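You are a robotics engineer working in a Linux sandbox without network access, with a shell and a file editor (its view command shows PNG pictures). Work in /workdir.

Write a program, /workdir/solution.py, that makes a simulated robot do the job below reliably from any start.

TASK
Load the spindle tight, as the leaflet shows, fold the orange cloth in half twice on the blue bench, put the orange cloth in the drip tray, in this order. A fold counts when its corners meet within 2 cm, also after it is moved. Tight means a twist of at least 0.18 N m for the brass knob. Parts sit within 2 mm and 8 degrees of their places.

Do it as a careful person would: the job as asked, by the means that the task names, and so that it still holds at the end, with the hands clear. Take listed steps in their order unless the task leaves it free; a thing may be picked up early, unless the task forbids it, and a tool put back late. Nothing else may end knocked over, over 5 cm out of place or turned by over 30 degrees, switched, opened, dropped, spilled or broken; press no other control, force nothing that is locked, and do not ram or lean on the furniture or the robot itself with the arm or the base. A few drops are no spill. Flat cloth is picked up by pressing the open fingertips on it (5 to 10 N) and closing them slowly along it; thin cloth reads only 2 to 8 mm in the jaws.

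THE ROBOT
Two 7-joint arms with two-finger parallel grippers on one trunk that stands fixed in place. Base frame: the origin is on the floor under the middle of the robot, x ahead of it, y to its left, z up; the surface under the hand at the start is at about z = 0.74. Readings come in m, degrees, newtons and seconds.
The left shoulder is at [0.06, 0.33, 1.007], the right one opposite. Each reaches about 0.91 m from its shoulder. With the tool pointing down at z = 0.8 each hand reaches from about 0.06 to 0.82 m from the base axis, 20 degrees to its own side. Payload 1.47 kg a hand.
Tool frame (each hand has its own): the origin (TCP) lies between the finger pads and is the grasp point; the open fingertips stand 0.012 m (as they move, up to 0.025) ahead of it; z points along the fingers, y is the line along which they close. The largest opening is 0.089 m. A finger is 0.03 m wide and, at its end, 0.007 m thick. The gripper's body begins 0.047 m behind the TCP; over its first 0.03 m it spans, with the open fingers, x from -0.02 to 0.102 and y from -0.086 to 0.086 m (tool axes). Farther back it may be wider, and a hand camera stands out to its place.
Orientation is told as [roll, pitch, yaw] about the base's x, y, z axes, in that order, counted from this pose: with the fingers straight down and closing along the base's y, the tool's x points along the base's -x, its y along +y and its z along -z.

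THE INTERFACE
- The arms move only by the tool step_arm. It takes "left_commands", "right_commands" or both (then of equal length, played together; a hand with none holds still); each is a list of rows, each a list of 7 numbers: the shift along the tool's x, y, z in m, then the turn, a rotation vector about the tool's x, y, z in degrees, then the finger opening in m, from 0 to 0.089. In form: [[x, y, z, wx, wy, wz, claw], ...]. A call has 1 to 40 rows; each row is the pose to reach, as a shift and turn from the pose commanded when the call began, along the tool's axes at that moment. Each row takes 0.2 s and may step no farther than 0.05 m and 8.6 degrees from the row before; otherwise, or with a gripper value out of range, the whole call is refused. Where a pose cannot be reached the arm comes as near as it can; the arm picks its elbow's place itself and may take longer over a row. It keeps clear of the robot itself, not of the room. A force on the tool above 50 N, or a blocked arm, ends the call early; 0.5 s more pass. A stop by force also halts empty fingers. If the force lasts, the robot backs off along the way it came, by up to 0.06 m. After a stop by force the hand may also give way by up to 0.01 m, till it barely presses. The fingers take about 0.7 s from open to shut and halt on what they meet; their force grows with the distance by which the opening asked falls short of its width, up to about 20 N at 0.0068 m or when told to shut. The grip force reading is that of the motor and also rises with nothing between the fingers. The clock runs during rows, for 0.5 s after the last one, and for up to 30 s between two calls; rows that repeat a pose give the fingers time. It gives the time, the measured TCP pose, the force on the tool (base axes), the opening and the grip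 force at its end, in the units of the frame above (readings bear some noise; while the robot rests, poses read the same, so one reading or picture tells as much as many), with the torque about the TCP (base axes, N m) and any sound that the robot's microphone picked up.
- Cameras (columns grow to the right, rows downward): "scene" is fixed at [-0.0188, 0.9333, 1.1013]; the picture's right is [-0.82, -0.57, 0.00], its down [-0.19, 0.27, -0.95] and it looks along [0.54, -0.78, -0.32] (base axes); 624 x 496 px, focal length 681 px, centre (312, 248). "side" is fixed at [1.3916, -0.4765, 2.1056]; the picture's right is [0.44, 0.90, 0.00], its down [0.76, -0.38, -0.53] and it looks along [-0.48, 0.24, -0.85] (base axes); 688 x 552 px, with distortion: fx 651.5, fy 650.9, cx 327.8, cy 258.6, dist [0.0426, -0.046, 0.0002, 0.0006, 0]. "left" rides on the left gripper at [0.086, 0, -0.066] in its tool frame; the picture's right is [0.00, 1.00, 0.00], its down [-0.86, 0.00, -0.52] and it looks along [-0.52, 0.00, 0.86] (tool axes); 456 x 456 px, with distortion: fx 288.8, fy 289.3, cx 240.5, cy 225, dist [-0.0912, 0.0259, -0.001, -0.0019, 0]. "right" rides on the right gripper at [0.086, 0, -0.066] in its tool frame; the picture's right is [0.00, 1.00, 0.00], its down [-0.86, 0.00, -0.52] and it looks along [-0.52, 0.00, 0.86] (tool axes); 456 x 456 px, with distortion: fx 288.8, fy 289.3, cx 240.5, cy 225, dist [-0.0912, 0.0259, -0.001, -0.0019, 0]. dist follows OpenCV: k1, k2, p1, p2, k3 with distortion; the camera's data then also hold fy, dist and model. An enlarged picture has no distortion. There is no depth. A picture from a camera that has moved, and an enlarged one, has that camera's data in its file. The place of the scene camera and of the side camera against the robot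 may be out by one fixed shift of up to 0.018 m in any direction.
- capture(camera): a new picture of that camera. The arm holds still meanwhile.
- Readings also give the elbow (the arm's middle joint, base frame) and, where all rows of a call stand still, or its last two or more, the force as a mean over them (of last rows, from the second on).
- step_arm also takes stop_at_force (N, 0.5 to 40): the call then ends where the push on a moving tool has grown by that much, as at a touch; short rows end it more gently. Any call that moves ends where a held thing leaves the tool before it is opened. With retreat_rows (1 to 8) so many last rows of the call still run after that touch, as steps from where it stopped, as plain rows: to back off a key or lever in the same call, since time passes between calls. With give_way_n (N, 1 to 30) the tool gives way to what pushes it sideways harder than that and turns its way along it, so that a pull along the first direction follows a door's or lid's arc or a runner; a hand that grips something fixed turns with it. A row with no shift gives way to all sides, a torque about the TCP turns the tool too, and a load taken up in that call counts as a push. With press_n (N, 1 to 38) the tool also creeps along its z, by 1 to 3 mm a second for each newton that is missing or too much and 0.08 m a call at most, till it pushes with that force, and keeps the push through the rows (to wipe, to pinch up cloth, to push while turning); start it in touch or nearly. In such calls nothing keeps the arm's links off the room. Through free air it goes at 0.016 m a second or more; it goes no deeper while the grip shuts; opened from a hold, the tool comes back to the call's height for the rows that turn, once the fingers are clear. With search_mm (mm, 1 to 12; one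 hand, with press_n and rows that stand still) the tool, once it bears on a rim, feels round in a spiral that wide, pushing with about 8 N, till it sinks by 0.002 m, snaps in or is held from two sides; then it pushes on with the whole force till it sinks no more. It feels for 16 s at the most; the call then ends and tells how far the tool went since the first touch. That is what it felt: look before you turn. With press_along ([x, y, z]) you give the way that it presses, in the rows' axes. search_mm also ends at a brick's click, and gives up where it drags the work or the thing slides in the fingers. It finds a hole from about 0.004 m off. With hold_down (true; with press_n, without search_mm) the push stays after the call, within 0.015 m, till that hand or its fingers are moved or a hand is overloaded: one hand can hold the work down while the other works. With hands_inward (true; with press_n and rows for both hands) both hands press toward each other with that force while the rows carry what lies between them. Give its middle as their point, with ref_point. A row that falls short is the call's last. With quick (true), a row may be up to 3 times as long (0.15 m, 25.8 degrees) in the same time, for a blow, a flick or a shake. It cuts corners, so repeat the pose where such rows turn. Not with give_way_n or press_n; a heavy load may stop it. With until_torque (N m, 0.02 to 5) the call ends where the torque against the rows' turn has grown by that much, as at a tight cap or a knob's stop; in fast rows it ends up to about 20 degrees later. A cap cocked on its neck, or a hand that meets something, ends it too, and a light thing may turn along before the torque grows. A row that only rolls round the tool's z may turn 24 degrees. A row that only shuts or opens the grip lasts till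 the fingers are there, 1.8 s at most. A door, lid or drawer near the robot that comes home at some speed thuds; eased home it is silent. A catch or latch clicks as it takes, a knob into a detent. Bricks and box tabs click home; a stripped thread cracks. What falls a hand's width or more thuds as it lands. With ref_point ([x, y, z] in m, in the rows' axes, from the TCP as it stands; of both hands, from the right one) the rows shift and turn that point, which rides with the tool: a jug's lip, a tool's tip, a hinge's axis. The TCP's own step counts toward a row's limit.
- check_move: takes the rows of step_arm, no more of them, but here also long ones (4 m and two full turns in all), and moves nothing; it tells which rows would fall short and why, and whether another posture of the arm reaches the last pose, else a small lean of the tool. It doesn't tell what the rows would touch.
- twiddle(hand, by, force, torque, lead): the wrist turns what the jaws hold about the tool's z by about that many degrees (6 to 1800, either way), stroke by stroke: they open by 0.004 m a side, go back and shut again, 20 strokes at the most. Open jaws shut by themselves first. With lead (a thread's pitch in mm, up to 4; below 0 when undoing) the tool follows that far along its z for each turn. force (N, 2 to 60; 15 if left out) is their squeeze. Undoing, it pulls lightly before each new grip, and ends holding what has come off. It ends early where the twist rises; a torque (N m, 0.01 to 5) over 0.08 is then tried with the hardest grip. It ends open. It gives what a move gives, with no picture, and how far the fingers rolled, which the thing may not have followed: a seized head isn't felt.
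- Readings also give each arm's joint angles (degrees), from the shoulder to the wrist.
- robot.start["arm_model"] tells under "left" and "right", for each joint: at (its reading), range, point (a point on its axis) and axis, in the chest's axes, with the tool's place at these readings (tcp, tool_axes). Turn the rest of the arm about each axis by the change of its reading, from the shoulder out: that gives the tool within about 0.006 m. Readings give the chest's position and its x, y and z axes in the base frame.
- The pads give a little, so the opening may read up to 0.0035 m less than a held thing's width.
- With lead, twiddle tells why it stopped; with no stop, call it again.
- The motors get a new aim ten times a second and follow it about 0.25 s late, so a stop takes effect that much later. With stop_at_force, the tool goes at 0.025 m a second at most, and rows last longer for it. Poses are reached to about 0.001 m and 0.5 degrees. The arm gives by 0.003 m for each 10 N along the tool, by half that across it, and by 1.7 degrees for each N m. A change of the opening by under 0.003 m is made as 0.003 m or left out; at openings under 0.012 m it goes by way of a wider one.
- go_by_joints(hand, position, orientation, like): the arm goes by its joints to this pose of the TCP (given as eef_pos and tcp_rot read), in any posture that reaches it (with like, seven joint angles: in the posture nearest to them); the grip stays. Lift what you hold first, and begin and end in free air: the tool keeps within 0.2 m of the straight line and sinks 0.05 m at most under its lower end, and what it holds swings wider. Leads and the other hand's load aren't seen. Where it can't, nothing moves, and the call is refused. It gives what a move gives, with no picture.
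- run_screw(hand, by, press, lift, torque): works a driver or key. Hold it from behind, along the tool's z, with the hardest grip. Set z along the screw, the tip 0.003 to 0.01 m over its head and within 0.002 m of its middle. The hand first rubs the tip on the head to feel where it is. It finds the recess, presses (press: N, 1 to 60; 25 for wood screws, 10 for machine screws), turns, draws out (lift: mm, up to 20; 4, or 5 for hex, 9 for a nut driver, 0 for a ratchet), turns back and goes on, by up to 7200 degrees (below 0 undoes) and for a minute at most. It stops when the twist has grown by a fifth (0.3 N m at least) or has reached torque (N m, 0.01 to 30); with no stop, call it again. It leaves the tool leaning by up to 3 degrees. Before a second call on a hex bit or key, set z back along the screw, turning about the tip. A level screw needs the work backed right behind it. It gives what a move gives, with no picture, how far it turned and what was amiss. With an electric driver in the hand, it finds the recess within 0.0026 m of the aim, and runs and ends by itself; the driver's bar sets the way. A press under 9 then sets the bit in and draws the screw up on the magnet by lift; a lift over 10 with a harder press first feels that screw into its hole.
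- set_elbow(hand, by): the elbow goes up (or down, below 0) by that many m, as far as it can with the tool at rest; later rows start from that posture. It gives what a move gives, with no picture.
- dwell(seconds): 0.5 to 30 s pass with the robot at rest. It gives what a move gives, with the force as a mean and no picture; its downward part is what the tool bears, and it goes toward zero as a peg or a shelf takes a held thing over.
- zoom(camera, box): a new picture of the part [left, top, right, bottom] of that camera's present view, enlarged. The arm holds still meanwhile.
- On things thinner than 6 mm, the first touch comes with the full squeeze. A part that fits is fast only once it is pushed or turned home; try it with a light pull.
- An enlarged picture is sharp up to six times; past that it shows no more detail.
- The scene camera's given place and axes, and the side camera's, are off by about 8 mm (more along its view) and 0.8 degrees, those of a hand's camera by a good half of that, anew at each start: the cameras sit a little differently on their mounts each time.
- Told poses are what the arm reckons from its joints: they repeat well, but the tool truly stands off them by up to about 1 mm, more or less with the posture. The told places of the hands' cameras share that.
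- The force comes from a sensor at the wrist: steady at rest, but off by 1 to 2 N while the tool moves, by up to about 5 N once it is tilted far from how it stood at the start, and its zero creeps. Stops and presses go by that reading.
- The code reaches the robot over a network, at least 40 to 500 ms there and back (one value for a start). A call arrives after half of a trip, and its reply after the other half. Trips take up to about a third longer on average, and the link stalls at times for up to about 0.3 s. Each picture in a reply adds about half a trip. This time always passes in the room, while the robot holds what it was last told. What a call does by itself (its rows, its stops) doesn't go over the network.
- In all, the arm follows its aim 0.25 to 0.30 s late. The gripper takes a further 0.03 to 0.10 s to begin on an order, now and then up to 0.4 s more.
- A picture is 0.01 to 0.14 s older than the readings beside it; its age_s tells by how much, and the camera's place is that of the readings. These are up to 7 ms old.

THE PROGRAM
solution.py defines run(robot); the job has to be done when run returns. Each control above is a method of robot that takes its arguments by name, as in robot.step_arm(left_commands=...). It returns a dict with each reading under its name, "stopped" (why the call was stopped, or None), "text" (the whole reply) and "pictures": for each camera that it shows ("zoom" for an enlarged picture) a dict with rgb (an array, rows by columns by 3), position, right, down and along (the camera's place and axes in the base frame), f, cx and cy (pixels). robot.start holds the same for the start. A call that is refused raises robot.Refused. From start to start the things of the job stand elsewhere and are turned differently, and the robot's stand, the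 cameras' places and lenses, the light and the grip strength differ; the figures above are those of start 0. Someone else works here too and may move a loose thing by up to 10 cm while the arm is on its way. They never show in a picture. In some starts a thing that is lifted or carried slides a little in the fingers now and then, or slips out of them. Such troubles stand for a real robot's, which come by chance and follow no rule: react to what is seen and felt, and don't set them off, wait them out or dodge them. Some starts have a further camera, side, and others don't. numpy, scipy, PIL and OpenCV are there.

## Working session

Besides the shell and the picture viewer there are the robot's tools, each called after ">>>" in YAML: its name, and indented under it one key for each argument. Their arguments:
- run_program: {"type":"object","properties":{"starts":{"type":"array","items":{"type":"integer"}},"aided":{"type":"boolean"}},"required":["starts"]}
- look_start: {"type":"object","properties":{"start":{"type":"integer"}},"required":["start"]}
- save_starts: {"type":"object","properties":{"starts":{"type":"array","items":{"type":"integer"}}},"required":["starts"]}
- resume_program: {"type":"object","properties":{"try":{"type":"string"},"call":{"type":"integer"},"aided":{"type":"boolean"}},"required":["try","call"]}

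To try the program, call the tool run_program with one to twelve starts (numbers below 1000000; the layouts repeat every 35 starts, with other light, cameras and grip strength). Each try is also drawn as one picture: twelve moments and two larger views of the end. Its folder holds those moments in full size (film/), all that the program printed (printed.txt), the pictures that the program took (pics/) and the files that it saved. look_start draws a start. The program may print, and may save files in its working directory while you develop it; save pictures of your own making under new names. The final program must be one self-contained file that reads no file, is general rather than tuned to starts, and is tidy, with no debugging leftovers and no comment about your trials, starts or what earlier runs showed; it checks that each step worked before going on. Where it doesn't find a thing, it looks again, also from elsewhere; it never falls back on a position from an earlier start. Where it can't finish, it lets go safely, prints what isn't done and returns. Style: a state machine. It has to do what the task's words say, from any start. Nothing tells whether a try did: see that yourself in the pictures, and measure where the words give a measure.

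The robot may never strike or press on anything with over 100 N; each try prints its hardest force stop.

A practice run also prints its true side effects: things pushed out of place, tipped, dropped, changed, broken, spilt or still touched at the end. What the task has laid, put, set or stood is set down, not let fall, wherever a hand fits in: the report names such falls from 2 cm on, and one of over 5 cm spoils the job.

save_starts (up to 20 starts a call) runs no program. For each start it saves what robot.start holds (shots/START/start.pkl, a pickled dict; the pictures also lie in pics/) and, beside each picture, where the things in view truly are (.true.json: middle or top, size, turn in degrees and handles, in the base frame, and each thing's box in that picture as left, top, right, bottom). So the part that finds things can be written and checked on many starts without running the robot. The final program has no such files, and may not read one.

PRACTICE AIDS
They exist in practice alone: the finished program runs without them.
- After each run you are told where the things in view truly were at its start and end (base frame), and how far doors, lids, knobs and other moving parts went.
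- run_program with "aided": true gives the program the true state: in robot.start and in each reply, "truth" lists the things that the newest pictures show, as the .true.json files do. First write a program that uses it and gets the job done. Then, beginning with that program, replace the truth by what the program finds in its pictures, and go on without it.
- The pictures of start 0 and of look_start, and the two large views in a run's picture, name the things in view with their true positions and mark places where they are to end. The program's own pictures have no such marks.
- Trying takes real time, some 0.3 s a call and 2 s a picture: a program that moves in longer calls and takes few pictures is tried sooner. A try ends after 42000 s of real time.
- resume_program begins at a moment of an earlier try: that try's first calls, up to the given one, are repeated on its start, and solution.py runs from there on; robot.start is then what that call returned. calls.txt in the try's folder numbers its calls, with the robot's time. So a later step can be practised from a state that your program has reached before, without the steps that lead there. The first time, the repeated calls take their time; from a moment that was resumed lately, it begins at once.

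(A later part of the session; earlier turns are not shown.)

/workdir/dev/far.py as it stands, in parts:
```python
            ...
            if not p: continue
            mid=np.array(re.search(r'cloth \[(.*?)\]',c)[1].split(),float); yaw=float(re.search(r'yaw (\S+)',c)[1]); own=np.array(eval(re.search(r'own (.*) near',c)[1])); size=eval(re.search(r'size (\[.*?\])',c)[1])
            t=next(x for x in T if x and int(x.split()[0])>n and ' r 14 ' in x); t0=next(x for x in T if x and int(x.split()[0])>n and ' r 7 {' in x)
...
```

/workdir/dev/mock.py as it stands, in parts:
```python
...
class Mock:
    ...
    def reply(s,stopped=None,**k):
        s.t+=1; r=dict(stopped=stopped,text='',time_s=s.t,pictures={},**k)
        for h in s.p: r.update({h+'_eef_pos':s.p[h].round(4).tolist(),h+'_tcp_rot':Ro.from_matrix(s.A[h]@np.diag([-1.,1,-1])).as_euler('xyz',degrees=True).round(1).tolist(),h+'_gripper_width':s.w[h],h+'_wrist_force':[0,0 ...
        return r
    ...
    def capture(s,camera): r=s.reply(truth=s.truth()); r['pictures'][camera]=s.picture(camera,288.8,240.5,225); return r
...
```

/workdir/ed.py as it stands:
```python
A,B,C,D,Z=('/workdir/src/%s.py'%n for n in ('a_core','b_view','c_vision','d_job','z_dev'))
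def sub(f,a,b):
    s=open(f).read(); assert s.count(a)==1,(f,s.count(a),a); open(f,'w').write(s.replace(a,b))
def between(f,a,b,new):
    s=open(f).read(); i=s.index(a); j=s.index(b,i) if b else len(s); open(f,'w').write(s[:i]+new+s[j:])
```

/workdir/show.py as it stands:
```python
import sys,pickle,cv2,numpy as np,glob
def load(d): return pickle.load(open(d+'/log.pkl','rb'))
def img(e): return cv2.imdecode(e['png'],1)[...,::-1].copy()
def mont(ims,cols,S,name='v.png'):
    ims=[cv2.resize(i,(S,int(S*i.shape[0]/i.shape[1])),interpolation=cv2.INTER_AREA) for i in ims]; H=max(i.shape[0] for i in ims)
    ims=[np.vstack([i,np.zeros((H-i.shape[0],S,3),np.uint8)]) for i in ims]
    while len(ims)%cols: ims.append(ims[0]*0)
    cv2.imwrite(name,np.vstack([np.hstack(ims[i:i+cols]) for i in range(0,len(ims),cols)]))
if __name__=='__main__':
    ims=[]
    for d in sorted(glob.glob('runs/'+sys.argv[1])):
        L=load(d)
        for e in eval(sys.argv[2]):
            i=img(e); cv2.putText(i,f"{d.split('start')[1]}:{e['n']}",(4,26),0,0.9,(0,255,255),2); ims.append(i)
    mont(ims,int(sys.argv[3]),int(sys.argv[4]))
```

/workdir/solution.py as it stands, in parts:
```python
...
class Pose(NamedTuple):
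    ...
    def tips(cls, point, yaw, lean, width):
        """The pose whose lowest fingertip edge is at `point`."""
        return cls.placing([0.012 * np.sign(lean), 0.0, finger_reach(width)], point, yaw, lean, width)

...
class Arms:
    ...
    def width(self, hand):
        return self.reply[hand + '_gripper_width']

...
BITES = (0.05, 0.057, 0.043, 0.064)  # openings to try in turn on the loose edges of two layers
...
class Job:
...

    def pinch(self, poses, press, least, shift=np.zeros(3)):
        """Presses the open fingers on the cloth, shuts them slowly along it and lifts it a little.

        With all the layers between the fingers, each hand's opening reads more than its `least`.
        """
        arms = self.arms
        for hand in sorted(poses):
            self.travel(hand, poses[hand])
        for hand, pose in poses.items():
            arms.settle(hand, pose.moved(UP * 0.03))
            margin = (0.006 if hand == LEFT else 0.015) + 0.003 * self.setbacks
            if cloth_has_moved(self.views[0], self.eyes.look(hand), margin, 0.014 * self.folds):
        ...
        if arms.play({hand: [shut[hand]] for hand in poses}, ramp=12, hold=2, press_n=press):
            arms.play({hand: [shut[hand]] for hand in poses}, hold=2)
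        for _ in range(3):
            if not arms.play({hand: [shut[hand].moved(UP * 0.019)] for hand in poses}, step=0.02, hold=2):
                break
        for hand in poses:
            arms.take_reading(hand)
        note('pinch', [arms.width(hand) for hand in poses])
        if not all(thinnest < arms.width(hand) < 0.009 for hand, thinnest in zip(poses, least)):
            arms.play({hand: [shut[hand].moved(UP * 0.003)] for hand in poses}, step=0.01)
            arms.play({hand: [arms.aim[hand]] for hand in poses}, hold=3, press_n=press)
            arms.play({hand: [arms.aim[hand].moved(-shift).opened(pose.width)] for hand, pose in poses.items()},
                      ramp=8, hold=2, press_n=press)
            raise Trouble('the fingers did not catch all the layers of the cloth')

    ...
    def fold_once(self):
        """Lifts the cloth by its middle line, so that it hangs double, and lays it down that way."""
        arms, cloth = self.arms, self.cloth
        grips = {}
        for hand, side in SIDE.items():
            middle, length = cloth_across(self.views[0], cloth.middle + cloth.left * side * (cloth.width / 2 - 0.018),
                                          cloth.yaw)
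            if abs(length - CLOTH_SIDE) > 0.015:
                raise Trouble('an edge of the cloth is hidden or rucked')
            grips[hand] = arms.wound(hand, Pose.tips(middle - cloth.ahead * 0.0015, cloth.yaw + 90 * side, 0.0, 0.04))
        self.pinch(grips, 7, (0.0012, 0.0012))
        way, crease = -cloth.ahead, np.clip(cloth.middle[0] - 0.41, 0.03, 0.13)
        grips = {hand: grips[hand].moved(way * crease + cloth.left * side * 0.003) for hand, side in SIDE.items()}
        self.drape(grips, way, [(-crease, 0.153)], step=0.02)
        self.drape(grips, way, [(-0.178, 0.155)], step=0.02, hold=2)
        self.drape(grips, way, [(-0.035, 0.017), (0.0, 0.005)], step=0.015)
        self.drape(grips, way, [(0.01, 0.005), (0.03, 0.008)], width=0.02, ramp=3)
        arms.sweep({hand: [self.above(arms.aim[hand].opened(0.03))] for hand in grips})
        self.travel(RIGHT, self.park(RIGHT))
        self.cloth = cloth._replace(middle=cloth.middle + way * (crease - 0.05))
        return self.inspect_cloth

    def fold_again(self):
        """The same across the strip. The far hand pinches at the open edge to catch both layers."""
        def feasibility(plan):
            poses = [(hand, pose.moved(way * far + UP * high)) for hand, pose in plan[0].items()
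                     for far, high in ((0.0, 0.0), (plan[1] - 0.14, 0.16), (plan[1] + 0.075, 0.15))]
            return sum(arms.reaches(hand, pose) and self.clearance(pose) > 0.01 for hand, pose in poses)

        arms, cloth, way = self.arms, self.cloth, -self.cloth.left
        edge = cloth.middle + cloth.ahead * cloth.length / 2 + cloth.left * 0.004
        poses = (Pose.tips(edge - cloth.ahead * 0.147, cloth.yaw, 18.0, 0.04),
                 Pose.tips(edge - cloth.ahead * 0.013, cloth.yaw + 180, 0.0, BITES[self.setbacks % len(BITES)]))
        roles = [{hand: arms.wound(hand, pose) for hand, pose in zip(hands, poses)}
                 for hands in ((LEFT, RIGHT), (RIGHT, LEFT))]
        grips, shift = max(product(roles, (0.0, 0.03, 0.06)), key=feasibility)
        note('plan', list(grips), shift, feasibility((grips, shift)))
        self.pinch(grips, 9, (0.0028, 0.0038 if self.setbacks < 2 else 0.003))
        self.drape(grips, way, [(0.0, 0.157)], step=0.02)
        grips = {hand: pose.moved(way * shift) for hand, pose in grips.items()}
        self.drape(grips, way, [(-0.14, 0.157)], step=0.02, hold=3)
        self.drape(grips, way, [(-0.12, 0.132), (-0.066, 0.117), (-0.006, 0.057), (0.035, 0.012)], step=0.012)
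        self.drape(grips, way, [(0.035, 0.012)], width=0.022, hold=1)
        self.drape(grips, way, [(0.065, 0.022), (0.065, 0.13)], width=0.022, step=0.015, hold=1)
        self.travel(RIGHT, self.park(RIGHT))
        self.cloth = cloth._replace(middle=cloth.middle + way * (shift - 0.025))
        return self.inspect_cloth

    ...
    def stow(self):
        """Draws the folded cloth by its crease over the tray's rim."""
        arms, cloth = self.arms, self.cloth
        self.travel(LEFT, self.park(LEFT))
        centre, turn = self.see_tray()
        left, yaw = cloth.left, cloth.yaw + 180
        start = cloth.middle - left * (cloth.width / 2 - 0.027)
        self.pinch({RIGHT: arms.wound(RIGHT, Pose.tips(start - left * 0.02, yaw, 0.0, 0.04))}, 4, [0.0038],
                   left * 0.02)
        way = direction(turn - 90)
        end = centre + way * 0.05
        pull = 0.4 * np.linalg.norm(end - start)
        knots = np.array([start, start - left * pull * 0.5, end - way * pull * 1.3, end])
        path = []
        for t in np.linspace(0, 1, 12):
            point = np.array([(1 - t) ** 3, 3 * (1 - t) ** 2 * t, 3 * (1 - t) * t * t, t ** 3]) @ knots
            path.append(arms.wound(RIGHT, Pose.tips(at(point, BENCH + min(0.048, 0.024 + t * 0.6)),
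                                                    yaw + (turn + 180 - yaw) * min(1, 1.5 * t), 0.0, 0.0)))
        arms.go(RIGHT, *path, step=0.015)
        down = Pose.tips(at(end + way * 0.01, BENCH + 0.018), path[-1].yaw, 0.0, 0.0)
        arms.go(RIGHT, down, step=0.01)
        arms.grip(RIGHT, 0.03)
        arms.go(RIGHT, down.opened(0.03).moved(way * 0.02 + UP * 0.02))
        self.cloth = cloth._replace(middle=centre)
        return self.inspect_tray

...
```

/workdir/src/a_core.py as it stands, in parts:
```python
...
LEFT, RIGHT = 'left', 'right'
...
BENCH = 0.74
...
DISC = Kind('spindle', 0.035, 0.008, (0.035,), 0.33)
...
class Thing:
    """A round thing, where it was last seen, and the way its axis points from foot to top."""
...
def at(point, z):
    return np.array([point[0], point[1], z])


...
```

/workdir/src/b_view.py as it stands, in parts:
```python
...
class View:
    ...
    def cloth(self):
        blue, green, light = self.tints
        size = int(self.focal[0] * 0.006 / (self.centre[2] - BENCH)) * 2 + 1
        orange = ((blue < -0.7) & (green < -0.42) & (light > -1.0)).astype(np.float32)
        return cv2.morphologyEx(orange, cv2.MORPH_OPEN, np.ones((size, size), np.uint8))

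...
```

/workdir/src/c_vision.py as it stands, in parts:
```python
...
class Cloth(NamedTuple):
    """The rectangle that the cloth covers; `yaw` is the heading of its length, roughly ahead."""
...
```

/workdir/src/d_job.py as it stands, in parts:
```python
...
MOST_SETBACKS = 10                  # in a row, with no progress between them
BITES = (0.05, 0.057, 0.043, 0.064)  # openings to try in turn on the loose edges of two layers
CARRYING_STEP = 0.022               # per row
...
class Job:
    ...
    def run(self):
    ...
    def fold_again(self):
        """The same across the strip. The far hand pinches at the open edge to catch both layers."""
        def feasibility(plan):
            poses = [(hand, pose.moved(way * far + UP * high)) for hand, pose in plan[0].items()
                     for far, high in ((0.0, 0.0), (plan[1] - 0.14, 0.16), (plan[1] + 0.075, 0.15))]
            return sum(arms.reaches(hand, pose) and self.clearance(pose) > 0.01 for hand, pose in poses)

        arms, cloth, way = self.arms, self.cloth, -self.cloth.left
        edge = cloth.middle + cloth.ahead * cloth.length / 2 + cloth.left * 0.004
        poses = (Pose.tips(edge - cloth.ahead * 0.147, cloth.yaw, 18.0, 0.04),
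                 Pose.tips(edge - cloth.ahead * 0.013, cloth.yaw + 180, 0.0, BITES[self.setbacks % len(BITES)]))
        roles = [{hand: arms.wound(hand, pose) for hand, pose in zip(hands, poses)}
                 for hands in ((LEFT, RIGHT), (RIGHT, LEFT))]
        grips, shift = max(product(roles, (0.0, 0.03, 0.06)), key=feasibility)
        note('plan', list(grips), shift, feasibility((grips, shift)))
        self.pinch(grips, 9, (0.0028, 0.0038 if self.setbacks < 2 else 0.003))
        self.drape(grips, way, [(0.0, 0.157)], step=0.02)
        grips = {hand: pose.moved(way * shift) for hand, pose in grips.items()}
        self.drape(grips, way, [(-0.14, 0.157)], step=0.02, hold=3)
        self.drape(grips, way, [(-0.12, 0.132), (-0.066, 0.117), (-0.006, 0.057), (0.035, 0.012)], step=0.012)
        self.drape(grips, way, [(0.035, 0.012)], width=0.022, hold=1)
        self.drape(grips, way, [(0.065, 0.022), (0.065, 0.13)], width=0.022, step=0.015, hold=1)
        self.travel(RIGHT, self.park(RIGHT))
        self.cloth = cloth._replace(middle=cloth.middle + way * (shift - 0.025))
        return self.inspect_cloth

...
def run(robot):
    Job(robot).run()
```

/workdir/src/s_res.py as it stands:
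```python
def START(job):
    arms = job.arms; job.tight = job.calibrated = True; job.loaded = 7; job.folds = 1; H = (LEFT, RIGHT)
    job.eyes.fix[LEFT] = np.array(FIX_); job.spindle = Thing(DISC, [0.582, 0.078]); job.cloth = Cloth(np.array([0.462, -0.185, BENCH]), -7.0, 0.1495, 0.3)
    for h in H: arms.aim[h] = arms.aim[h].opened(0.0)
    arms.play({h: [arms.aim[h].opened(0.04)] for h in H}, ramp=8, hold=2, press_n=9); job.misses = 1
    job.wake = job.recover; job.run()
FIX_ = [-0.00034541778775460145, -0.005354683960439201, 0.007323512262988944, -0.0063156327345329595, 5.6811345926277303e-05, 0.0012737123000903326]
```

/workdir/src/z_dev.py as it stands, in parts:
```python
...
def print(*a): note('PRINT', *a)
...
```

```bash
cd /workdir; for d in runs/056_*; do echo "${d##*start} $(awk '/fold_again/{f=1} f&&/^pinch/{printf "%s ",$0} f&&/^cloth/{sub(/.*size/,"");printf "%s",$0} f&&/PRINT/&&!/loaded tight and/{printf "%s ",substr($0,7,50)}' $d/dbg.txt | sed 's/pinch //g; s/0\.00/./g; s/near [0-9]* //g; s/, /,/g')"; done
```

```text
69 [.47,.53]  [154.6,152.6] own [[71,76],[62,75],[67,68],[74,70]] far 13[.47]  [152.0,150.0] own [[79,68],[72,70],[75,62],[79,64]] far 9
71 [.36,.48]  [153.8,153.2] own [[70,74],[62,74],[67,64],[76,63]] far 18[.43]  [148.5,148.5] own [[70,71],[64,72],[67,65],[71,65]] far 11
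74 [.4,.43]  [156.0,157.5] own [[67,77],[61,73],[67,62],[79,56]] far 25[.43]  [152.7,151.4] own [[68,71],[64,71],[68,64],[77,55]] far 21
75 [.36,.52]  [149.5,152.4] own [[71,77],[65,74],[71,61],[69,72]] far 17[.68]  [148.1,148.4] own [[72,74],[70,74],[73,65],[70,70]] far 9
76 [.39,.73]  [161.3,158.1] own [[66,79],[60,77],[63,68],[85,49]] far 38[.36] stow: the fingers did not catch all the layers of   [159.0,150.1] own [[67,76],[62,76],[66,67],[85,45]] far 39[.31] stow: the fingers did not catch all the layers of   [159.0,151.0] own [[66,76],[61,76],[65,67],[84,44]] far 39[.36] stow: the fingers did not catch all the layers of   [155.5,149.2] own [[67,76],[63,76],[66,68],[82,43]] far 39[.36] stow: the fingers did not catch all the layers of   [155.7,149.4] own [[68,76],[63,77],[67,68],[83,43]] far 39[.39]  [157.1,148.4] own [[59,77],[57,77],[59,73],[74,44]] far 37
77 [.53,.49]  [159.0,157.7] own [[65,79],[61,74],[64,67],[82,49]] far 35[0.0109] stow: the fingers did not catch all the layers of   [158.4,154.2] own [[64,80],[61,75],[63,68],[81,50]] far 34[.88]  [163.7,157.8] own [[57,85],[55,84],[56,79],[79,48]] far 42Not done: the cloth is not folded twice. 
85 [.35,.46]  [156.8,156.3] own [[66,78],[61,74],[62,67],[77,58]] far 22[.35] stow: the fingers did not catch all the layers of   [155.5,152.5] own [[67,77],[63,73],[64,66],[77,58]] far 22[.38] stow: the fingers did not catch all the layers of   [155.4,152.4] own [[66,78],[62,75],[64,68],[77,59]] far 21[.49]  [154.8,152.3] own [[72,74],[68,72],[69,65],[77,61]] far 15
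90 [.4,.48]  [154.4,155.3] own [[67,78],[65,74],[67,66],[76,58]] far 22[.44]  [154.5,152.1] own [[68,81],[66,80],[68,74],[77,56]] far 27
93 [.39,0.0109] fold_again: the fingers did not catch all the laye  [150.3,293.4] own [[67,149],[71,-148],[72,-147],[70,140]] far 296[.51,0.0113] fold_again: the fingers did not catch all the laye  [150.3,295.1] own [[67,151],[72,-147],[72,-148],[70,138]] far 299[.35,0.0117] fold_again: the fingers did not catch all the laye  [149.9,294.9] own [[67,149],[71,-148],[71,-148],[70,137]] far 297[.35,0.0109] fold_again: the fingers did not catch all the laye  [148.2,294.5] own [[69,149],[72,-148],[71,-148],[70,137]] far 297[.35,0.0113] fold_again: the fingers did not catch all the laye  [148.5,295.5] own [[69,150],[72,-147],[71,-147],[70,138]] far 297[.47,0.0113] fold_again: the fingers did not catch all the laye  [148.1,293.1] own [[70,149],[73,-145],[72,-145],[71,136]] far 294[.43,0.0121] fold_again: the fingers did not catch all the laye  [148.3,295.2] own [[70,149],[73,-146],[73,-146],[71,138]] far 295[.47,.39]  [149.6,159.6] own [[59,83],[68,74],[74,61],[72,58]] far 28[.31] stow: the fingers did not catch all the layers of   [147.1,153.8] own [[60,79],[69,75],[75,64],[73,54]] far 28[.43]  [145.6,147.5] own [[56,79],[66,76],[69,72],[68,54]] far 28
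96 [.41,.84]  [154.5,154.5] own [[72,74],[63,74],[68,64],[75,64]] far 16[.53]  [157.5,154.2] own [[72,71],[65,71],[69,63],[73,64]] far 11
97 [.36,0.0112] fold_again: the fingers did not catch all the laye  [150.2,295.9] own [[67,150],[70,-147],[71,-146],[70,139]] far 297[.56,0.0112] fold_again: the fingers did not catch all the laye  [149.9,296.0] own [[67,150],[70,-147],[70,-148],[69,137]] far 298[.36,0.0104] fold_again: the fingers did not catch all the laye  [148.8,296.1] own [[68,150],[72,-147],[71,-147],[70,136]] far 297[.4,0.0108] fold_again: the fingers did not catch all the laye  [148.7,295.1] own [[66,151],[70,-146],[69,-146],[69,138]] far 296[.36,0.0112] fold_again: the fingers did not catch all the laye  [148.6,294.4] own [[68,149],[71,-145],[70,-146],[70,136]] far 294[.36,0.0115] fold_again: the fingers did not catch all the laye  [148.9,295.5] own [[67,151],[70,-146],[69,-147],[69,137]] far 298[.36,0.0108] fold_again: the fingers did not catch all the laye  [148.2,296.1] own [[68,150],[72,-146],[71,-146],[71,135]] far 296[.4,.56]  [156.7,156.8] own [[67,77],[62,78],[58,71],[80,48]] far 35[.36] stow: the fingers did not catch all the layers of   [156.9,153.1] own [[65,78],[60,79],[56,71],[78,50]] far 34[.36] stow: the fingers did not catch all the layers of   [154.3,151.4] own [[68,75],[64,76],[61,69],[80,46]] far 34[.32] stow: the fingers did not catch all the layers of   [154.5,153.2] own [[64,79],[60,80],[58,73],[77,49]] far 35[.36] stow: the fingers did not catch all the layers of   [150.0,149.8] own [[70,75],[66,76],[64,69],[77,42]] far 36[.32] stow: the fingers did not catch all the layers of   [151.3,149.9] own [[70,76],[66,76],[63,70],[77,43]] far 35[.32] stow: the fingers did not catch all the layers of   [151.4,150.8] own [[68,76],[65,78],[63,70],[77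,45]] far 35[.4]  [147.7,146.1] own [[77,72],[77,71],[75,68],[79,27]] far 45
98 [.4,.53]  [155.4,155.4] own [[68,77],[64,75],[67,64],[77,58]] far 22[.2] stow: the fingers did not catch all the layers of   [152.5,151.4] own [[69,76],[66,75],[69,64],[82,43]] far 35[.53]  [152.0,149.7] own [[69,83],[67,81],[69,73],[82,49]] far 36
```

```bash
cd /workdir; python3 show.py '056_start9[78]' '[e for e in L if e["state"] in ("inspect_cloth","inspect_tray")][-2:]' 4 400
```

```text
(no output)
```

View /workdir/v.png

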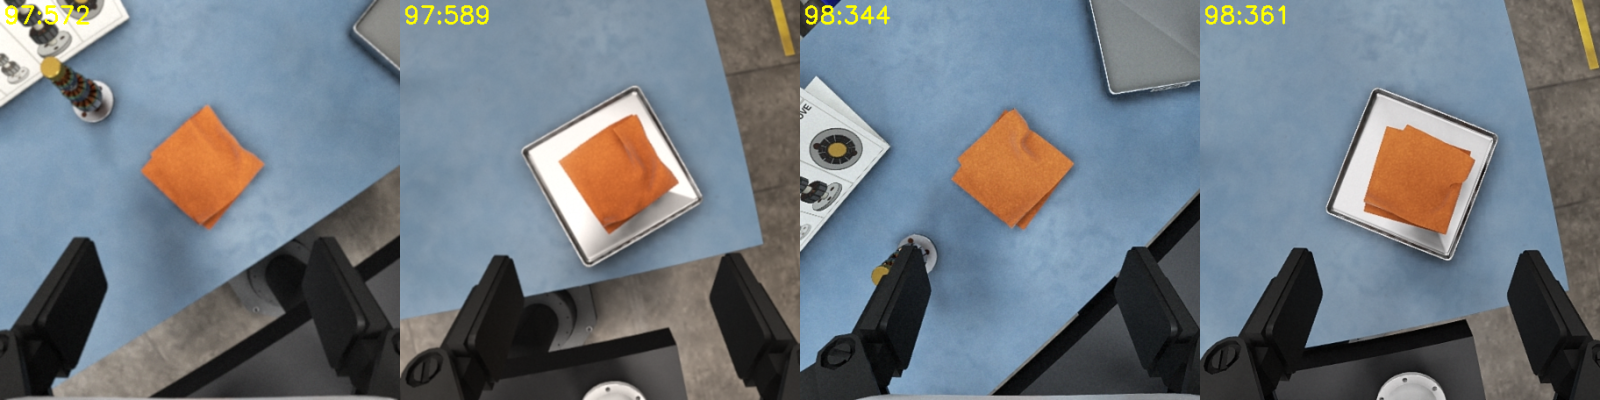

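```bash
cd /workdir; python3 - <<'E'
from ed import *
sub(D, "BITES = (0.05, 0.057, 0.043, 0.064)  #", "BITES = (0.04, 0.04, 0.044, 0.047)  #")
sub(D, "cloth.length / 2 + cloth.left * 0.004", "cloth.length / 2 + cloth.left * 0.002")
sub(D, "edge - cloth.ahead * 0.013,", "edge - cloth.ahead * 0.011,")
E
cat > dev/gen_res.py <<'E'
import sys,re,pickle,numpy as np
T={}
for r in sys.argv[1:]:
    L=open(f'runs/{r}/dbg.txt').read().split('\n'); i=next(i for i,l in enumerate(L) if 'fold_again' in l); j=max(k for k in range(i) if 'inspect_cloth' in L[k])
    n=int(L[j][1:L[j].index(']')]); t=float(L[j].split()[-1]); P=pickle.load(open(f'runs/{r}/log.pkl','rb'))
    fix=[e['fix'] for e in P if e['cam']=='left'][-1]; sp=[e['found'] for e in P if e.get('kind')=='spindle' and 'found' in e][-1]
    mid=[float(x) for x in re.search(r'cloth \[(.*?)\]',L[i-1])[1].split()]
    T[t]=(fix.tolist(),sp[:2].tolist(),mid); print(r,n,t)
open('src/s_res.py','w').write(f'''RES_ = {T}
def START(job):
    arms = job.arms; fix, sp, mid = RES_[min(RES_, key=lambda t: abs(t - arms.reply['time_s']))]
    arms.robot.start['pictures'] = dict(arms.robot.capture(camera=LEFT)['pictures'], **arms.robot.capture(camera=RIGHT)['pictures'])
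    job.tight = job.calibrated = True; job.loaded = 7; job.folds = 0; job.eyes.fix[LEFT] = np.array(fix); job.spindle = Thing(DISC, sp); job.cloth = Cloth(at(mid, BENCH), 0.0, 0.15, 0.3)
    job.wake = job.inspect_cloth; job.run()
''')
E
python3 dev/gen_res.py 050_start1 050_start7 050_start15 055_start61; ./bld a_core b_view c_vision d_job z_dev s_res
cat > lf <<'E'
#!/bin/bash
# lf RUN...: second fold and stow
for r in "$@"; do for d in /workdir/runs/${r}_*; do echo "${d##*/} $(awk '/fold_again/{f=1} f&&/^pinch/{printf "%s ",$0} f&&/^cloth/{sub(/.*own/,"");if($NF<200)printf "%s ",$0} f&&/PRINT/&&!/loaded tight and|all the layers/{printf "%s ",substr($0,7,50)} /rror/{print}' $d/dbg.txt | sed 's/pinch //g; s/0\.00/./g; s/near [0-9]* //g; s/, /,/g; s/\],\[/ /g; s/\[\[/(/g; s/\]\]/)/g')"; done; done
E
chmod +x lf; ./l3 056 80 | sed 's/cloth [0-9].*//; s/[0-9]*fetch [0-9]*threa//g; s/! [0-9]* row 4 left hand: it sank[^|]*|//g; s/search [^|]*|/S/g; s/spot err [^|]*|//g; s/: the held thing left the tool//g; s/PRINT //g; s/  */ /g' | grep -v '^##' | cut -c1-420
```

```text
050_start1 242 512.1
050_start7 251 602.9
050_start15 247 558.0
055_start61 331 632.4
0wake 2v 7 e 7 |14calib 2v 7 e 1 | 67fetch fetch: the large stator is not where it was|2v 6 e 1 | S S S198fetch 208hold_ 217start 231screw knob top -0.0001|251inspe 
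0wake 2v 7 e 11 |14calib 2v 7 e 2 | S S113fetch ! 123 row 7 left hand|lift_off: row 7 left hand|2v 4 e 2 | 177fetch ! 187 row 7 left hand| sound 187 heard: thud|lift_off: row 7 left hand|2v 2 e 0 |201fetch ! 210 row 5 left hand|lift_off: row 5 left hand|2v 2 e 2 | S245fetch 254hold_ 263start 277screw knob top -0.0004|297inspe 
0wake 5v 7 e 7 |21calib 5v 7 e 2 | S S S 185fetch 195hold_ 204start 217screw knob top -0.0002|236inspe 
0wake 2v 7 e 13 |14calib calibrate: the large stator is not where it was|2v 7 e 6 |47calib 2v 7 e 4 | S S S S S S 214fetch 223hold_ 233start ! 241 row 5 right hand| ! 242 row 5 right hand| ! 243 row 3 right hand| ! 245 row 1 right hand|246screw knob top -0.0001|265inspe 
0wake 5v 7 e 8 |21calib 5v 7 e 2 | S S S S S191fetch 201hold_ 210start 224screw knob top -0.0002|245inspe 
0wake 2v 7 e 14 |14calib 4v 7 e 1 | 90fetch fetch: the spacer is not where it was|4v 5 e 1 | 190fetch 200hold_ 209start 221screw knob top -0.0002|242inspe 
0wake 2v 7 e 4 |14calib calibrate: the large stator is not where it was|2v 7 e 2 |47calib 2v 7 e 2 | S S S209fetch 219hold_ 227start 240screw knob top -0.0002| 261inspe 
0wake 2v 7 e 5 |14calib 2v 7 e 1 | 145fetch ! 155 row 4 left hand|lift_off: row 4 left hand|2v 2 e 1 | 188fetch 198hold_ 208start 224screw knob top -0.0002|245inspe 
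0wake 1v 7 e 6 |12calib 1v 7 e 2 | S 164fetch 174hold_ 183start 198screw knob top -0.0002|221inspe 
0wake 4v 7 e 6 |19calib 2v 7 e 1 | S113fetch fetch: the medium stator is not where it was|2v 4 e 1 | held err -0.6, 0.0, -8.4 0| held err 1.4, 0.2, 2.1 0| 192fetch 202hold_ 211start 226screw knob top -0.0001|245inspe 
0wake 1v 7 e 11 |12calib 2v 7 e 2 | S S 169fetch fetch: the knob is not where it was|1v 1 e 2 |184fetch 194hold_ 203start 218screw knob top 0.0002|237inspe 
0wake 2v 7 e 9 |14calib 2v 7 e 1 | S S S ! 125 row 8 left hand| sound 125 heard: thud|thread: row 8 left hand|2v 4 e 1 | S 203fetch 212put_d 2v 1 e 1 |228fetch 238hold_ 247start 262screw knob top -0.0002| ! 276 row 4 right hand|280inspe 
```

>>> resume_program:
  try: "055_start61"
  call: 331
  aided: true

```text
start 61: the program ran to its end; ended at 779 s after 64 calls; force stops 0; side effects: none; picture: runs/057_start61/film.png
truly, at the start (base frame, m): dipping spindle middle [0.593, 0.109, 0.795], turned -146.0 degrees; white spacer middle [0.559, 0.201, 0.747], turned 96.0 degrees; large stator middle [0.471, 0.25, 0.75], turned -134.0 degrees; white spacer middle [0.48, 0.145, 0.747], turned -62.0 degrees; medium stator middle [0.63, 0.276, 0.748], turned -77.0 degrees; white spacer middle [0.401, 0.242, 0.747], turned 39.0 degrees; small stator middle [0.402, 0.151, 0.747], turned 98.0 degrees; brass knob middle [0.351, 0.421, 0.751], turned -159.0 degrees; orange cloth middle [0.502, -0.145, 0.741], its own corners [[0.347, -0.007, 0.741], [0.36, -0.296, 0.741], [0.658, -0.282, 0.741], [0.641, 0.001, 0.741]], 100% lying open; blue bench top [0.6, -0.1, 0.74], turned -90.0 degrees; drip tray top [0.414, -0.419, 0.744], turned -97.0 degrees; drip tray middle [0.414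, -0.419, 0.75], turned -97.0 degrees; leaflet middle [0.798, 0.203, 0.873], turned -84.0 degrees
truly, at the end (base frame, m): dipping spindle middle [0.6, 0.11, 0.795], turned -147.0 degrees; white spacer middle [0.601, 0.11, 0.755], turned 94.0 degrees; large stator middle [0.601, 0.11, 0.772], turned -135.0 degrees; white spacer middle [0.601, 0.11, 0.789], turned -62.0 degrees; medium stator middle [0.6, 0.11, 0.804], turned -76.0 degrees; white spacer middle [0.601, 0.11, 0.82], turned 39.0 degrees; small stator middle [0.601, 0.11, 0.834], turned 31.0 degrees; brass knob middle [0.6, 0.11, 0.853], turned -42.0 degrees; orange cloth middle [0.416, -0.421, 0.748], its own corners [[0.495, -0.359, 0.748], [0.493, -0.362, 0.746], [0.494, -0.365, 0.745], [0.491, -0.363, 0.75]], 26% lying open; blue bench top [0.6, -0.1, 0.74], turned -90.0 degrees; drip tray top [0.414, -0.419, 0.744], turned -97.0 degrees; drip tray middle [0.414, -0.419, 0.75], turned -97.0 degrees
```

>>> resume_program:
  try: "050_start1"
  call: 242
  aided: true

```text
start 1: the program ran to its end; ended at 725 s after 87 calls; force stops 0; side effects: none; picture: runs/058_start1/film.png
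truly, at the start (base frame, m): dipping spindle middle [0.522, 0.353, 0.795], turned 2.0 degrees; white spacer middle [0.336, 0.17, 0.747], turned -94.0 degrees; large stator middle [0.546, 0.117, 0.75], turned 91.0 degrees; white spacer middle [0.568, 0.232, 0.747], turned -135.0 degrees; medium stator middle [0.338, 0.302, 0.748], turned 107.0 degrees; white spacer middle [0.568, 0.186, 0.747], turned 140.0 degrees; small stator middle [0.482, 0.198, 0.747], turned -11.0 degrees; brass knob middle [0.38, 0.07, 0.751], turned -130.0 degrees; orange cloth middle [0.428, -0.146, 0.741], its own corners [[0.296, 0.014, 0.741], [0.265, -0.273, 0.741], [0.561, -0.305, 0.741], [0.588, -0.023, 0.741]], 100% lying open; blue bench top [0.55, -0.1, 0.74], turned -90.0 degrees; drip tray top [0.444, -0.431, 0.744], turned -88.0 degrees; drip tray middle [0.444, -0.431, 0.75], turned -88.0 degrees
truly, at the end (base frame, m): dipping spindle middle [0.525, 0.36, 0.795], turned 3.0 degrees; white spacer middle [0.525, 0.36, 0.82], turned -94.0 degrees; large stator middle [0.525, 0.36, 0.772], turned 89.0 degrees; white spacer middle [0.525, 0.36, 0.755], turned -135.0 degrees; medium stator middle [0.525, 0.36, 0.804], turned 106.0 degrees; white spacer middle [0.525, 0.36, 0.789], turned 139.0 degrees; small stator middle [0.525, 0.36, 0.834], turned -12.0 degrees; brass knob middle [0.525, 0.36, 0.853], turned 170.0 degrees; orange cloth middle [0.452, -0.433, 0.749], its own corners [[0.52, -0.36, 0.747], [0.516, -0.36, 0.745], [0.533, -0.379, 0.745], [0.518, -0.364, 0.749]], 27% lying open; blue bench top [0.55, -0.1, 0.74], turned -90.0 degrees; drip tray top [0.444, -0.431, 0.744], turned -88.0 degrees; drip tray middle [0.444, -0.431, 0.75], turned -88.0 degrees
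```

```bash
cd /workdir; ./lf 057 058; ./tr 056_start85 239 247
```

```text
057_start61 [.37,.37] [.41,.41]  (71,76 68,71 71,62 68,71) far 14 [.48]  (76,67 74,64 76,61 72,63) far 7 
058_start1 [.36,.23] [.48,.23] [.36,.48]  (64,78 59,72 79,47 61,74) far 34 [.48]  (65,73 61,72 79,54 63,68) far 25 
239 349.6  l 1  [0.5651,0.1006,0.8833] [0.2,0.2,15.8] [-3.6,-0.2,0.0] 0.0255 27.6 [-9,26,39,103,-19,58,-127] 
240 350.8  l 1  [0.565,0.1005,0.8826] [0.2,0.2,15.8] [-0.4,0.1,-0.5] 0.0399 0.1 [-9,26,39,103,-19,58,-127] 
241 355.5  l 20  [0.5652,0.1009,0.8806] [0.2,-0.3,165.9] [-0.5,0.4,-0.2] 0.0399 0.1 [12,22,14,104,-6,55,14] 
242 358.5  l 12  [0.5647,0.1006,0.8792] [-0.2,-0.2,-103.9] [-0.3,0.2,-0.1] 0.0399 0.0 [24,21,1,104,0,55,100] 
243 411.4 twiddle l 0  [0.5639,0.1004,0.8776] [0.4,0.6,-24.8] [-0.3,0.5,-0.5] 0.0392 0.0 [-10,27,40,103,-21,58,-166] 
244 416.1  l 20  [0.5648,0.1003,0.879] [-0.2,0.4,123.0] [-0.4,0.4,-0.6] 0.0392 0.0 [10,22,17,105,-8,54,-28] 
245 420.3  l 18  [0.565,0.1011,0.8802] [0.4,-0.1,-104.1] [-0.4,0.2,-0.3] 0.0392 0.0 [27,21,-3,105,1,54,99] 
246 458.9 twiddle l 0  [0.5637,0.1004,0.8791] [-0.8,-0.2,50.2] [-0.2,0.3,-0.4] 0.0392 0.0 [0,23,27,105,-12,54,-97] the twist at the wrist rose to the 
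247 463.4  l 20  [0.5653,0.1008,0.8806] [0.1,0.0,-163.3] [0.0,0.4,-0.5] 0.0392 0.1 [20,21,5,104,-2,55,42] 
```

```bash
cd /workdir; cat > var <<'E'
#!/bin/bash
# var SED: resume build with a variation
cd /workdir; ./bld a_core b_view c_vision d_job z_dev s_res; cp solution.py /tmp/before.py; sed -i "$1" solution.py; diff /tmp/before.py solution.py | grep -c '^>'
E
chmod +x var; ./var 's/edge - cloth.ahead \* 0.011/edge - cloth.ahead * 0.016/'
```

```text
1
```

>>> resume_program:
  try: "050_start1"
  call: 242
  aided: true

```text
start 1: the program ran to its end; ended at 608 s after 41 calls; force stops 0; side effects: none; picture: runs/059_start1/film.png
truly, at the start (base frame, m): dipping spindle middle [0.522, 0.353, 0.795], turned 2.0 degrees; white spacer middle [0.336, 0.17, 0.747], turned -94.0 degrees; large stator middle [0.546, 0.117, 0.75], turned 91.0 degrees; white spacer middle [0.568, 0.232, 0.747], turned -135.0 degrees; medium stator middle [0.338, 0.302, 0.748], turned 107.0 degrees; white spacer middle [0.568, 0.186, 0.747], turned 140.0 degrees; small stator middle [0.482, 0.198, 0.747], turned -11.0 degrees; brass knob middle [0.38, 0.07, 0.751], turned -130.0 degrees; orange cloth middle [0.428, -0.146, 0.741], its own corners [[0.296, 0.014, 0.741], [0.265, -0.273, 0.741], [0.561, -0.305, 0.741], [0.588, -0.023, 0.741]], 100% lying open; blue bench top [0.55, -0.1, 0.74], turned -90.0 degrees; drip tray top [0.444, -0.431, 0.744], turned -88.0 degrees; drip tray middle [0.444, -0.431, 0.75], turned -88.0 degrees
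truly, at the end (base frame, m): dipping spindle middle [0.525, 0.36, 0.795], turned 3.0 degrees; large stator middle [0.525, 0.36, 0.772], turned 89.0 degrees; medium stator middle [0.525, 0.36, 0.804], turned 106.0 degrees; small stator middle [0.525, 0.36, 0.834], turned -12.0 degrees; brass knob middle [0.525, 0.36, 0.853], turned 170.0 degrees; orange cloth middle [0.45, -0.431, 0.748], its own corners [[0.518, -0.358, 0.748], [0.518, -0.359, 0.746], [0.522, -0.367, 0.745], [0.512, -0.361, 0.75]], 27% lying open; blue bench top [0.55, -0.1, 0.74], turned -90.0 degrees; drip tray top [0.444, -0.431, 0.744], turned -88.0 degrees; drip tray middle [0.444, -0.431, 0.75], turned -88.0 degrees
```

```bash
cd /workdir; ./var 's/edge - cloth.ahead \* 0.011/edge - cloth.ahead * 0.024/'
```

```text
1
```

>>> resume_program:
  try: "050_start1"
  call: 242
  aided: true

```text
start 1: the program ran to its end; ended at 652 s after 64 calls; force stops 0; side effects: none; picture: runs/060_start1/film.png
truly, at the start (base frame, m): dipping spindle middle [0.522, 0.353, 0.795], turned 2.0 degrees; white spacer middle [0.336, 0.17, 0.747], turned -94.0 degrees; large stator middle [0.546, 0.117, 0.75], turned 91.0 degrees; white spacer middle [0.568, 0.232, 0.747], turned -135.0 degrees; medium stator middle [0.338, 0.302, 0.748], turned 107.0 degrees; white spacer middle [0.568, 0.186, 0.747], turned 140.0 degrees; small stator middle [0.482, 0.198, 0.747], turned -11.0 degrees; brass knob middle [0.38, 0.07, 0.751], turned -130.0 degrees; orange cloth middle [0.428, -0.146, 0.741], its own corners [[0.296, 0.014, 0.741], [0.265, -0.273, 0.741], [0.561, -0.305, 0.741], [0.588, -0.023, 0.741]], 100% lying open; blue bench top [0.55, -0.1, 0.74], turned -90.0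 degrees; drip tray top [0.444, -0.431, 0.744], turned -88.0 degrees; drip tray middle [0.444, -0.431, 0.75], turned -88.0 degrees
truly, at the end (base frame, m): dipping spindle middle [0.525, 0.36, 0.795], turned 3.0 degrees; large stator middle [0.525, 0.36, 0.772], turned 89.0 degrees; medium stator middle [0.525, 0.36, 0.804], turned 106.0 degrees; small stator middle [0.525, 0.36, 0.834], turned -12.0 degrees; brass knob middle [0.525, 0.36, 0.853], turned 170.0 degrees; orange cloth middle [0.448, -0.431, 0.748], its own corners [[0.515, -0.357, 0.747], [0.514, -0.358, 0.746], [0.518, -0.367, 0.745], [0.512, -0.361, 0.75]], 27% lying open; blue bench top [0.55, -0.1, 0.74], turned -90.0 degrees; drip tray top [0.444, -0.431, 0.744], turned -88.0 degrees; drip tray middle [0.444, -0.431, 0.75], turned -88.0 degrees
```

```bash
cd /workdir; ./var 's/cloth.length \/ 2 + cloth.left \* 0.002/cloth.length \/ 2 - cloth.left * 0.002/'
```

```text
1
```

>>> resume_program:
  try: "050_start1"
  call: 242
  aided: true

```text
start 1: the program ran to its end; ended at 1162 s after 309 calls; force stops 0; side effects: none; picture: runs/061_start1/film.png
truly, at the start (base frame, m): dipping spindle middle [0.522, 0.353, 0.795], turned 2.0 degrees; white spacer middle [0.336, 0.17, 0.747], turned -94.0 degrees; large stator middle [0.546, 0.117, 0.75], turned 91.0 degrees; white spacer middle [0.568, 0.232, 0.747], turned -135.0 degrees; medium stator middle [0.338, 0.302, 0.748], turned 107.0 degrees; white spacer middle [0.568, 0.186, 0.747], turned 140.0 degrees; small stator middle [0.482, 0.198, 0.747], turned -11.0 degrees; brass knob middle [0.38, 0.07, 0.751], turned -130.0 degrees; orange cloth middle [0.428, -0.146, 0.741], its own corners [[0.296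, 0.014, 0.741], [0.265, -0.273, 0.741], [0.561, -0.305, 0.741], [0.588, -0.023, 0.741]], 100% lying open; blue bench top [0.55, -0.1, 0.74], turned -90.0 degrees; drip tray top [0.444, -0.431, 0.744], turned -88.0 degrees; drip tray middle [0.444, -0.431, 0.75], turned -88.0 degrees
truly, at the end (base frame, m): dipping spindle middle [0.525, 0.36, 0.795], turned 3.0 degrees; white spacer middle [0.525, 0.36, 0.82], turned -94.0 degrees; large stator middle [0.525, 0.36, 0.772], turned 89.0 degrees; medium stator middle [0.525, 0.36, 0.804], turned 106.0 degrees; small stator middle [0.525, 0.36, 0.834], turned -12.0 degrees; brass knob middle [0.525, 0.36, 0.853], turned 170.0 degrees; orange cloth middle [0.45, 0.057, 0.745], its own corners [[0.484, 0.155, 0.741], [0.483, 0.146, 0.741], [0.526, 0.12, 0.741], [0.523, 0.12, 0.743]], 29% lying open; blue bench top [0.55, -0.1, 0.74], turned -90.0 degrees; drip tray top [0.444, -0.431, 0.744], turned -88.0 degrees; drip tray middle [0.444, -0.431, 0.75], turned -88.0 degrees
```

```bash
cd /workdir; ls runs | tail -3; ./lf $(ls runs | tail -3 | cut -d_ -f1); cat src/s_pinch.py | tail -14 | cut -c1-260
```

```text
059_start1
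060_start1
061_start1
059_start1 [.32,.4]  (72,74 70,69 74,59 65,72) far 17 [.48]  (72,70 72,69 76,61 66,67) far 13 
060_start1 [.4,.36] [.36,.52]  (70,76 67,71 72,59 68,70) far 17 [.56]  (71,71 70,70 74,61 68,67) far 11 
061_start1 [.32,.29] [.36,.36] [.36,.81]  (42,94 39,85 80,54 76,56) far 56 [.2]  (41,95 39,86 80,56 76,57) far 54 [.2]  (43,94 41,85 81,53 78,55) far 56 [.2]  (40,96 38,87 79,57 75,57) far 55 [.23]  (42,94 40,85 81,55 77,54) far 55 [.2]  (41,95 39,86 80,56 76,55) far 55 [.2]  (42,94 39,85 80,55 77,55) far 55 [.2]  (44,93 41,85 81,54 78,53) far 54 [.2]  (43,94 40,85 80,54 77,54) far 55 [.2]  (42,95 39,86 80,56 76,55) far 55 [.2]  (42,94 40,86 80,55 77,54) far 55 [.2] Not done: the cloth is not in the drip tray. 
    C = np.array([t for t in arms.robot.start['truth'] if t['name'] == 'orange cloth'][0]['own_corners'])
    yaw = (heading(C[2] + C[3] - C[0] - C[1]) + 45) % 90 - 45
    job.cloth = Cloth(at(C.mean(0), BENCH), yaw, 0.298, 0.294); k0 = int(round(abs(C.mean(0)[0]) * 4000))
    G['cloth_has_moved'] = lambda *a: False; look = job.eyes.look; job.eyes.look = lambda h: None; job.views = [None]
    job.fold_once(); job.eyes.look = look
    G['FAR'], G['PRESS'] = [(0.005, 9), (0.010, 9), (0.016, 9), (0.010, 6)][k0 % 4]; note('SET', FAR, PRESS)
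    for k in range(3):
        job.eyes.look = look; C = true_strip(job); job.eyes.look = lambda h: None
        a, b = C[np.argsort(C[:, 1])[[0, 1]]].mean(0), C[np.argsort(C[:, 1])[[2, 3]]].mean(0); yaw = heading(b - a) - 90
        job.cloth = Cloth(at(C.mean(0), BENCH) - direction(yaw) * 0.070, yaw, 0.15, 0.299)
        try: job.fold_again(); break
        except Trouble as t: note(t); job.free_hands()
    job.eyes.look = look; job.folds = 2
    if job.inspect_cloth().__name__ == 'stow': job.stow(); job.inspect_tray()
```

```bash
cd /workdir; python3 - <<'E'
from ed import *
s=open(D).read(); import re
s=re.sub(r"BITES = .*\n", "INSETS = (0.015, 0.011, 0.02, 0.024)    # where to try in turn to pinch two layers at their loose edges\n", s); open(D,'w').write(s)
sub(D, "Pose.tips(edge - cloth.ahead * 0.011, cloth.yaw + 180, 0.0, BITES[self.setbacks % len(BITES)]))", "Pose.tips(edge - cloth.ahead * INSETS[self.setbacks % len(INSETS)], cloth.yaw + 180, 0.0, 0.04))")
sub(D, "def pinch(self, poses, press, least, shift=np.zeros(3)):", "def pinch(self, poses, press, limits, shift=np.zeros(3)):")
sub(D, "With all the layers between the fingers, each hand's opening reads more than its `least`.", "With one pleat of all the layers between its fingers, a hand's opening reads within its `limits`.")
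sub(D, "if not all(thinnest < arms.width(hand) < 0.009 for hand, thinnest in zip(poses, least)):", "if not all(least < arms.width(hand) < most for hand, (least, most) in zip(poses, limits)):")
sub(D, "self.pinch(grips, 7, (0.0012, 0.0012))", "self.pinch(grips, 7, [(0.0012, 0.009)] * 2)")
sub(D, "self.pinch(grips, 9, (0.0028, 0.0038 if self.setbacks < 2 else 0.003))", "self.pinch(grips, 9, [(0.0028, 0.009), (0.0038 if self.setbacks < 3 else 0.003, 0.007)])")
sub(D, "0.0, 0.04))}, 4, [0.0038],", "0.0, 0.04))}, 4, [(0.0038, 0.009)],")
E
./bld a_core b_view c_vision d_job z_dev; ./mk2 3 | tail -3; grep -n "BITES\|INSETS" solution.py | cut -c1-150
```

```text
in tray 0.0792
PRINT The spindle is loaded tight and the folded cloth lies in the drip tray.
seats [0.0, 0.0, -0.0, -0.0, 0.0, 0.0] spot errs [0.0, 0.3] time 242 pics 68
740:INSETS = (0.015, 0.011, 0.02, 0.024)    # where to try in turn to pinch two layers at their loose edges
1380:                 Pose.tips(edge - cloth.ahead * INSETS[self.setbacks % len(INSETS)], cloth.yaw + 180, 0.0, 0.04))
```

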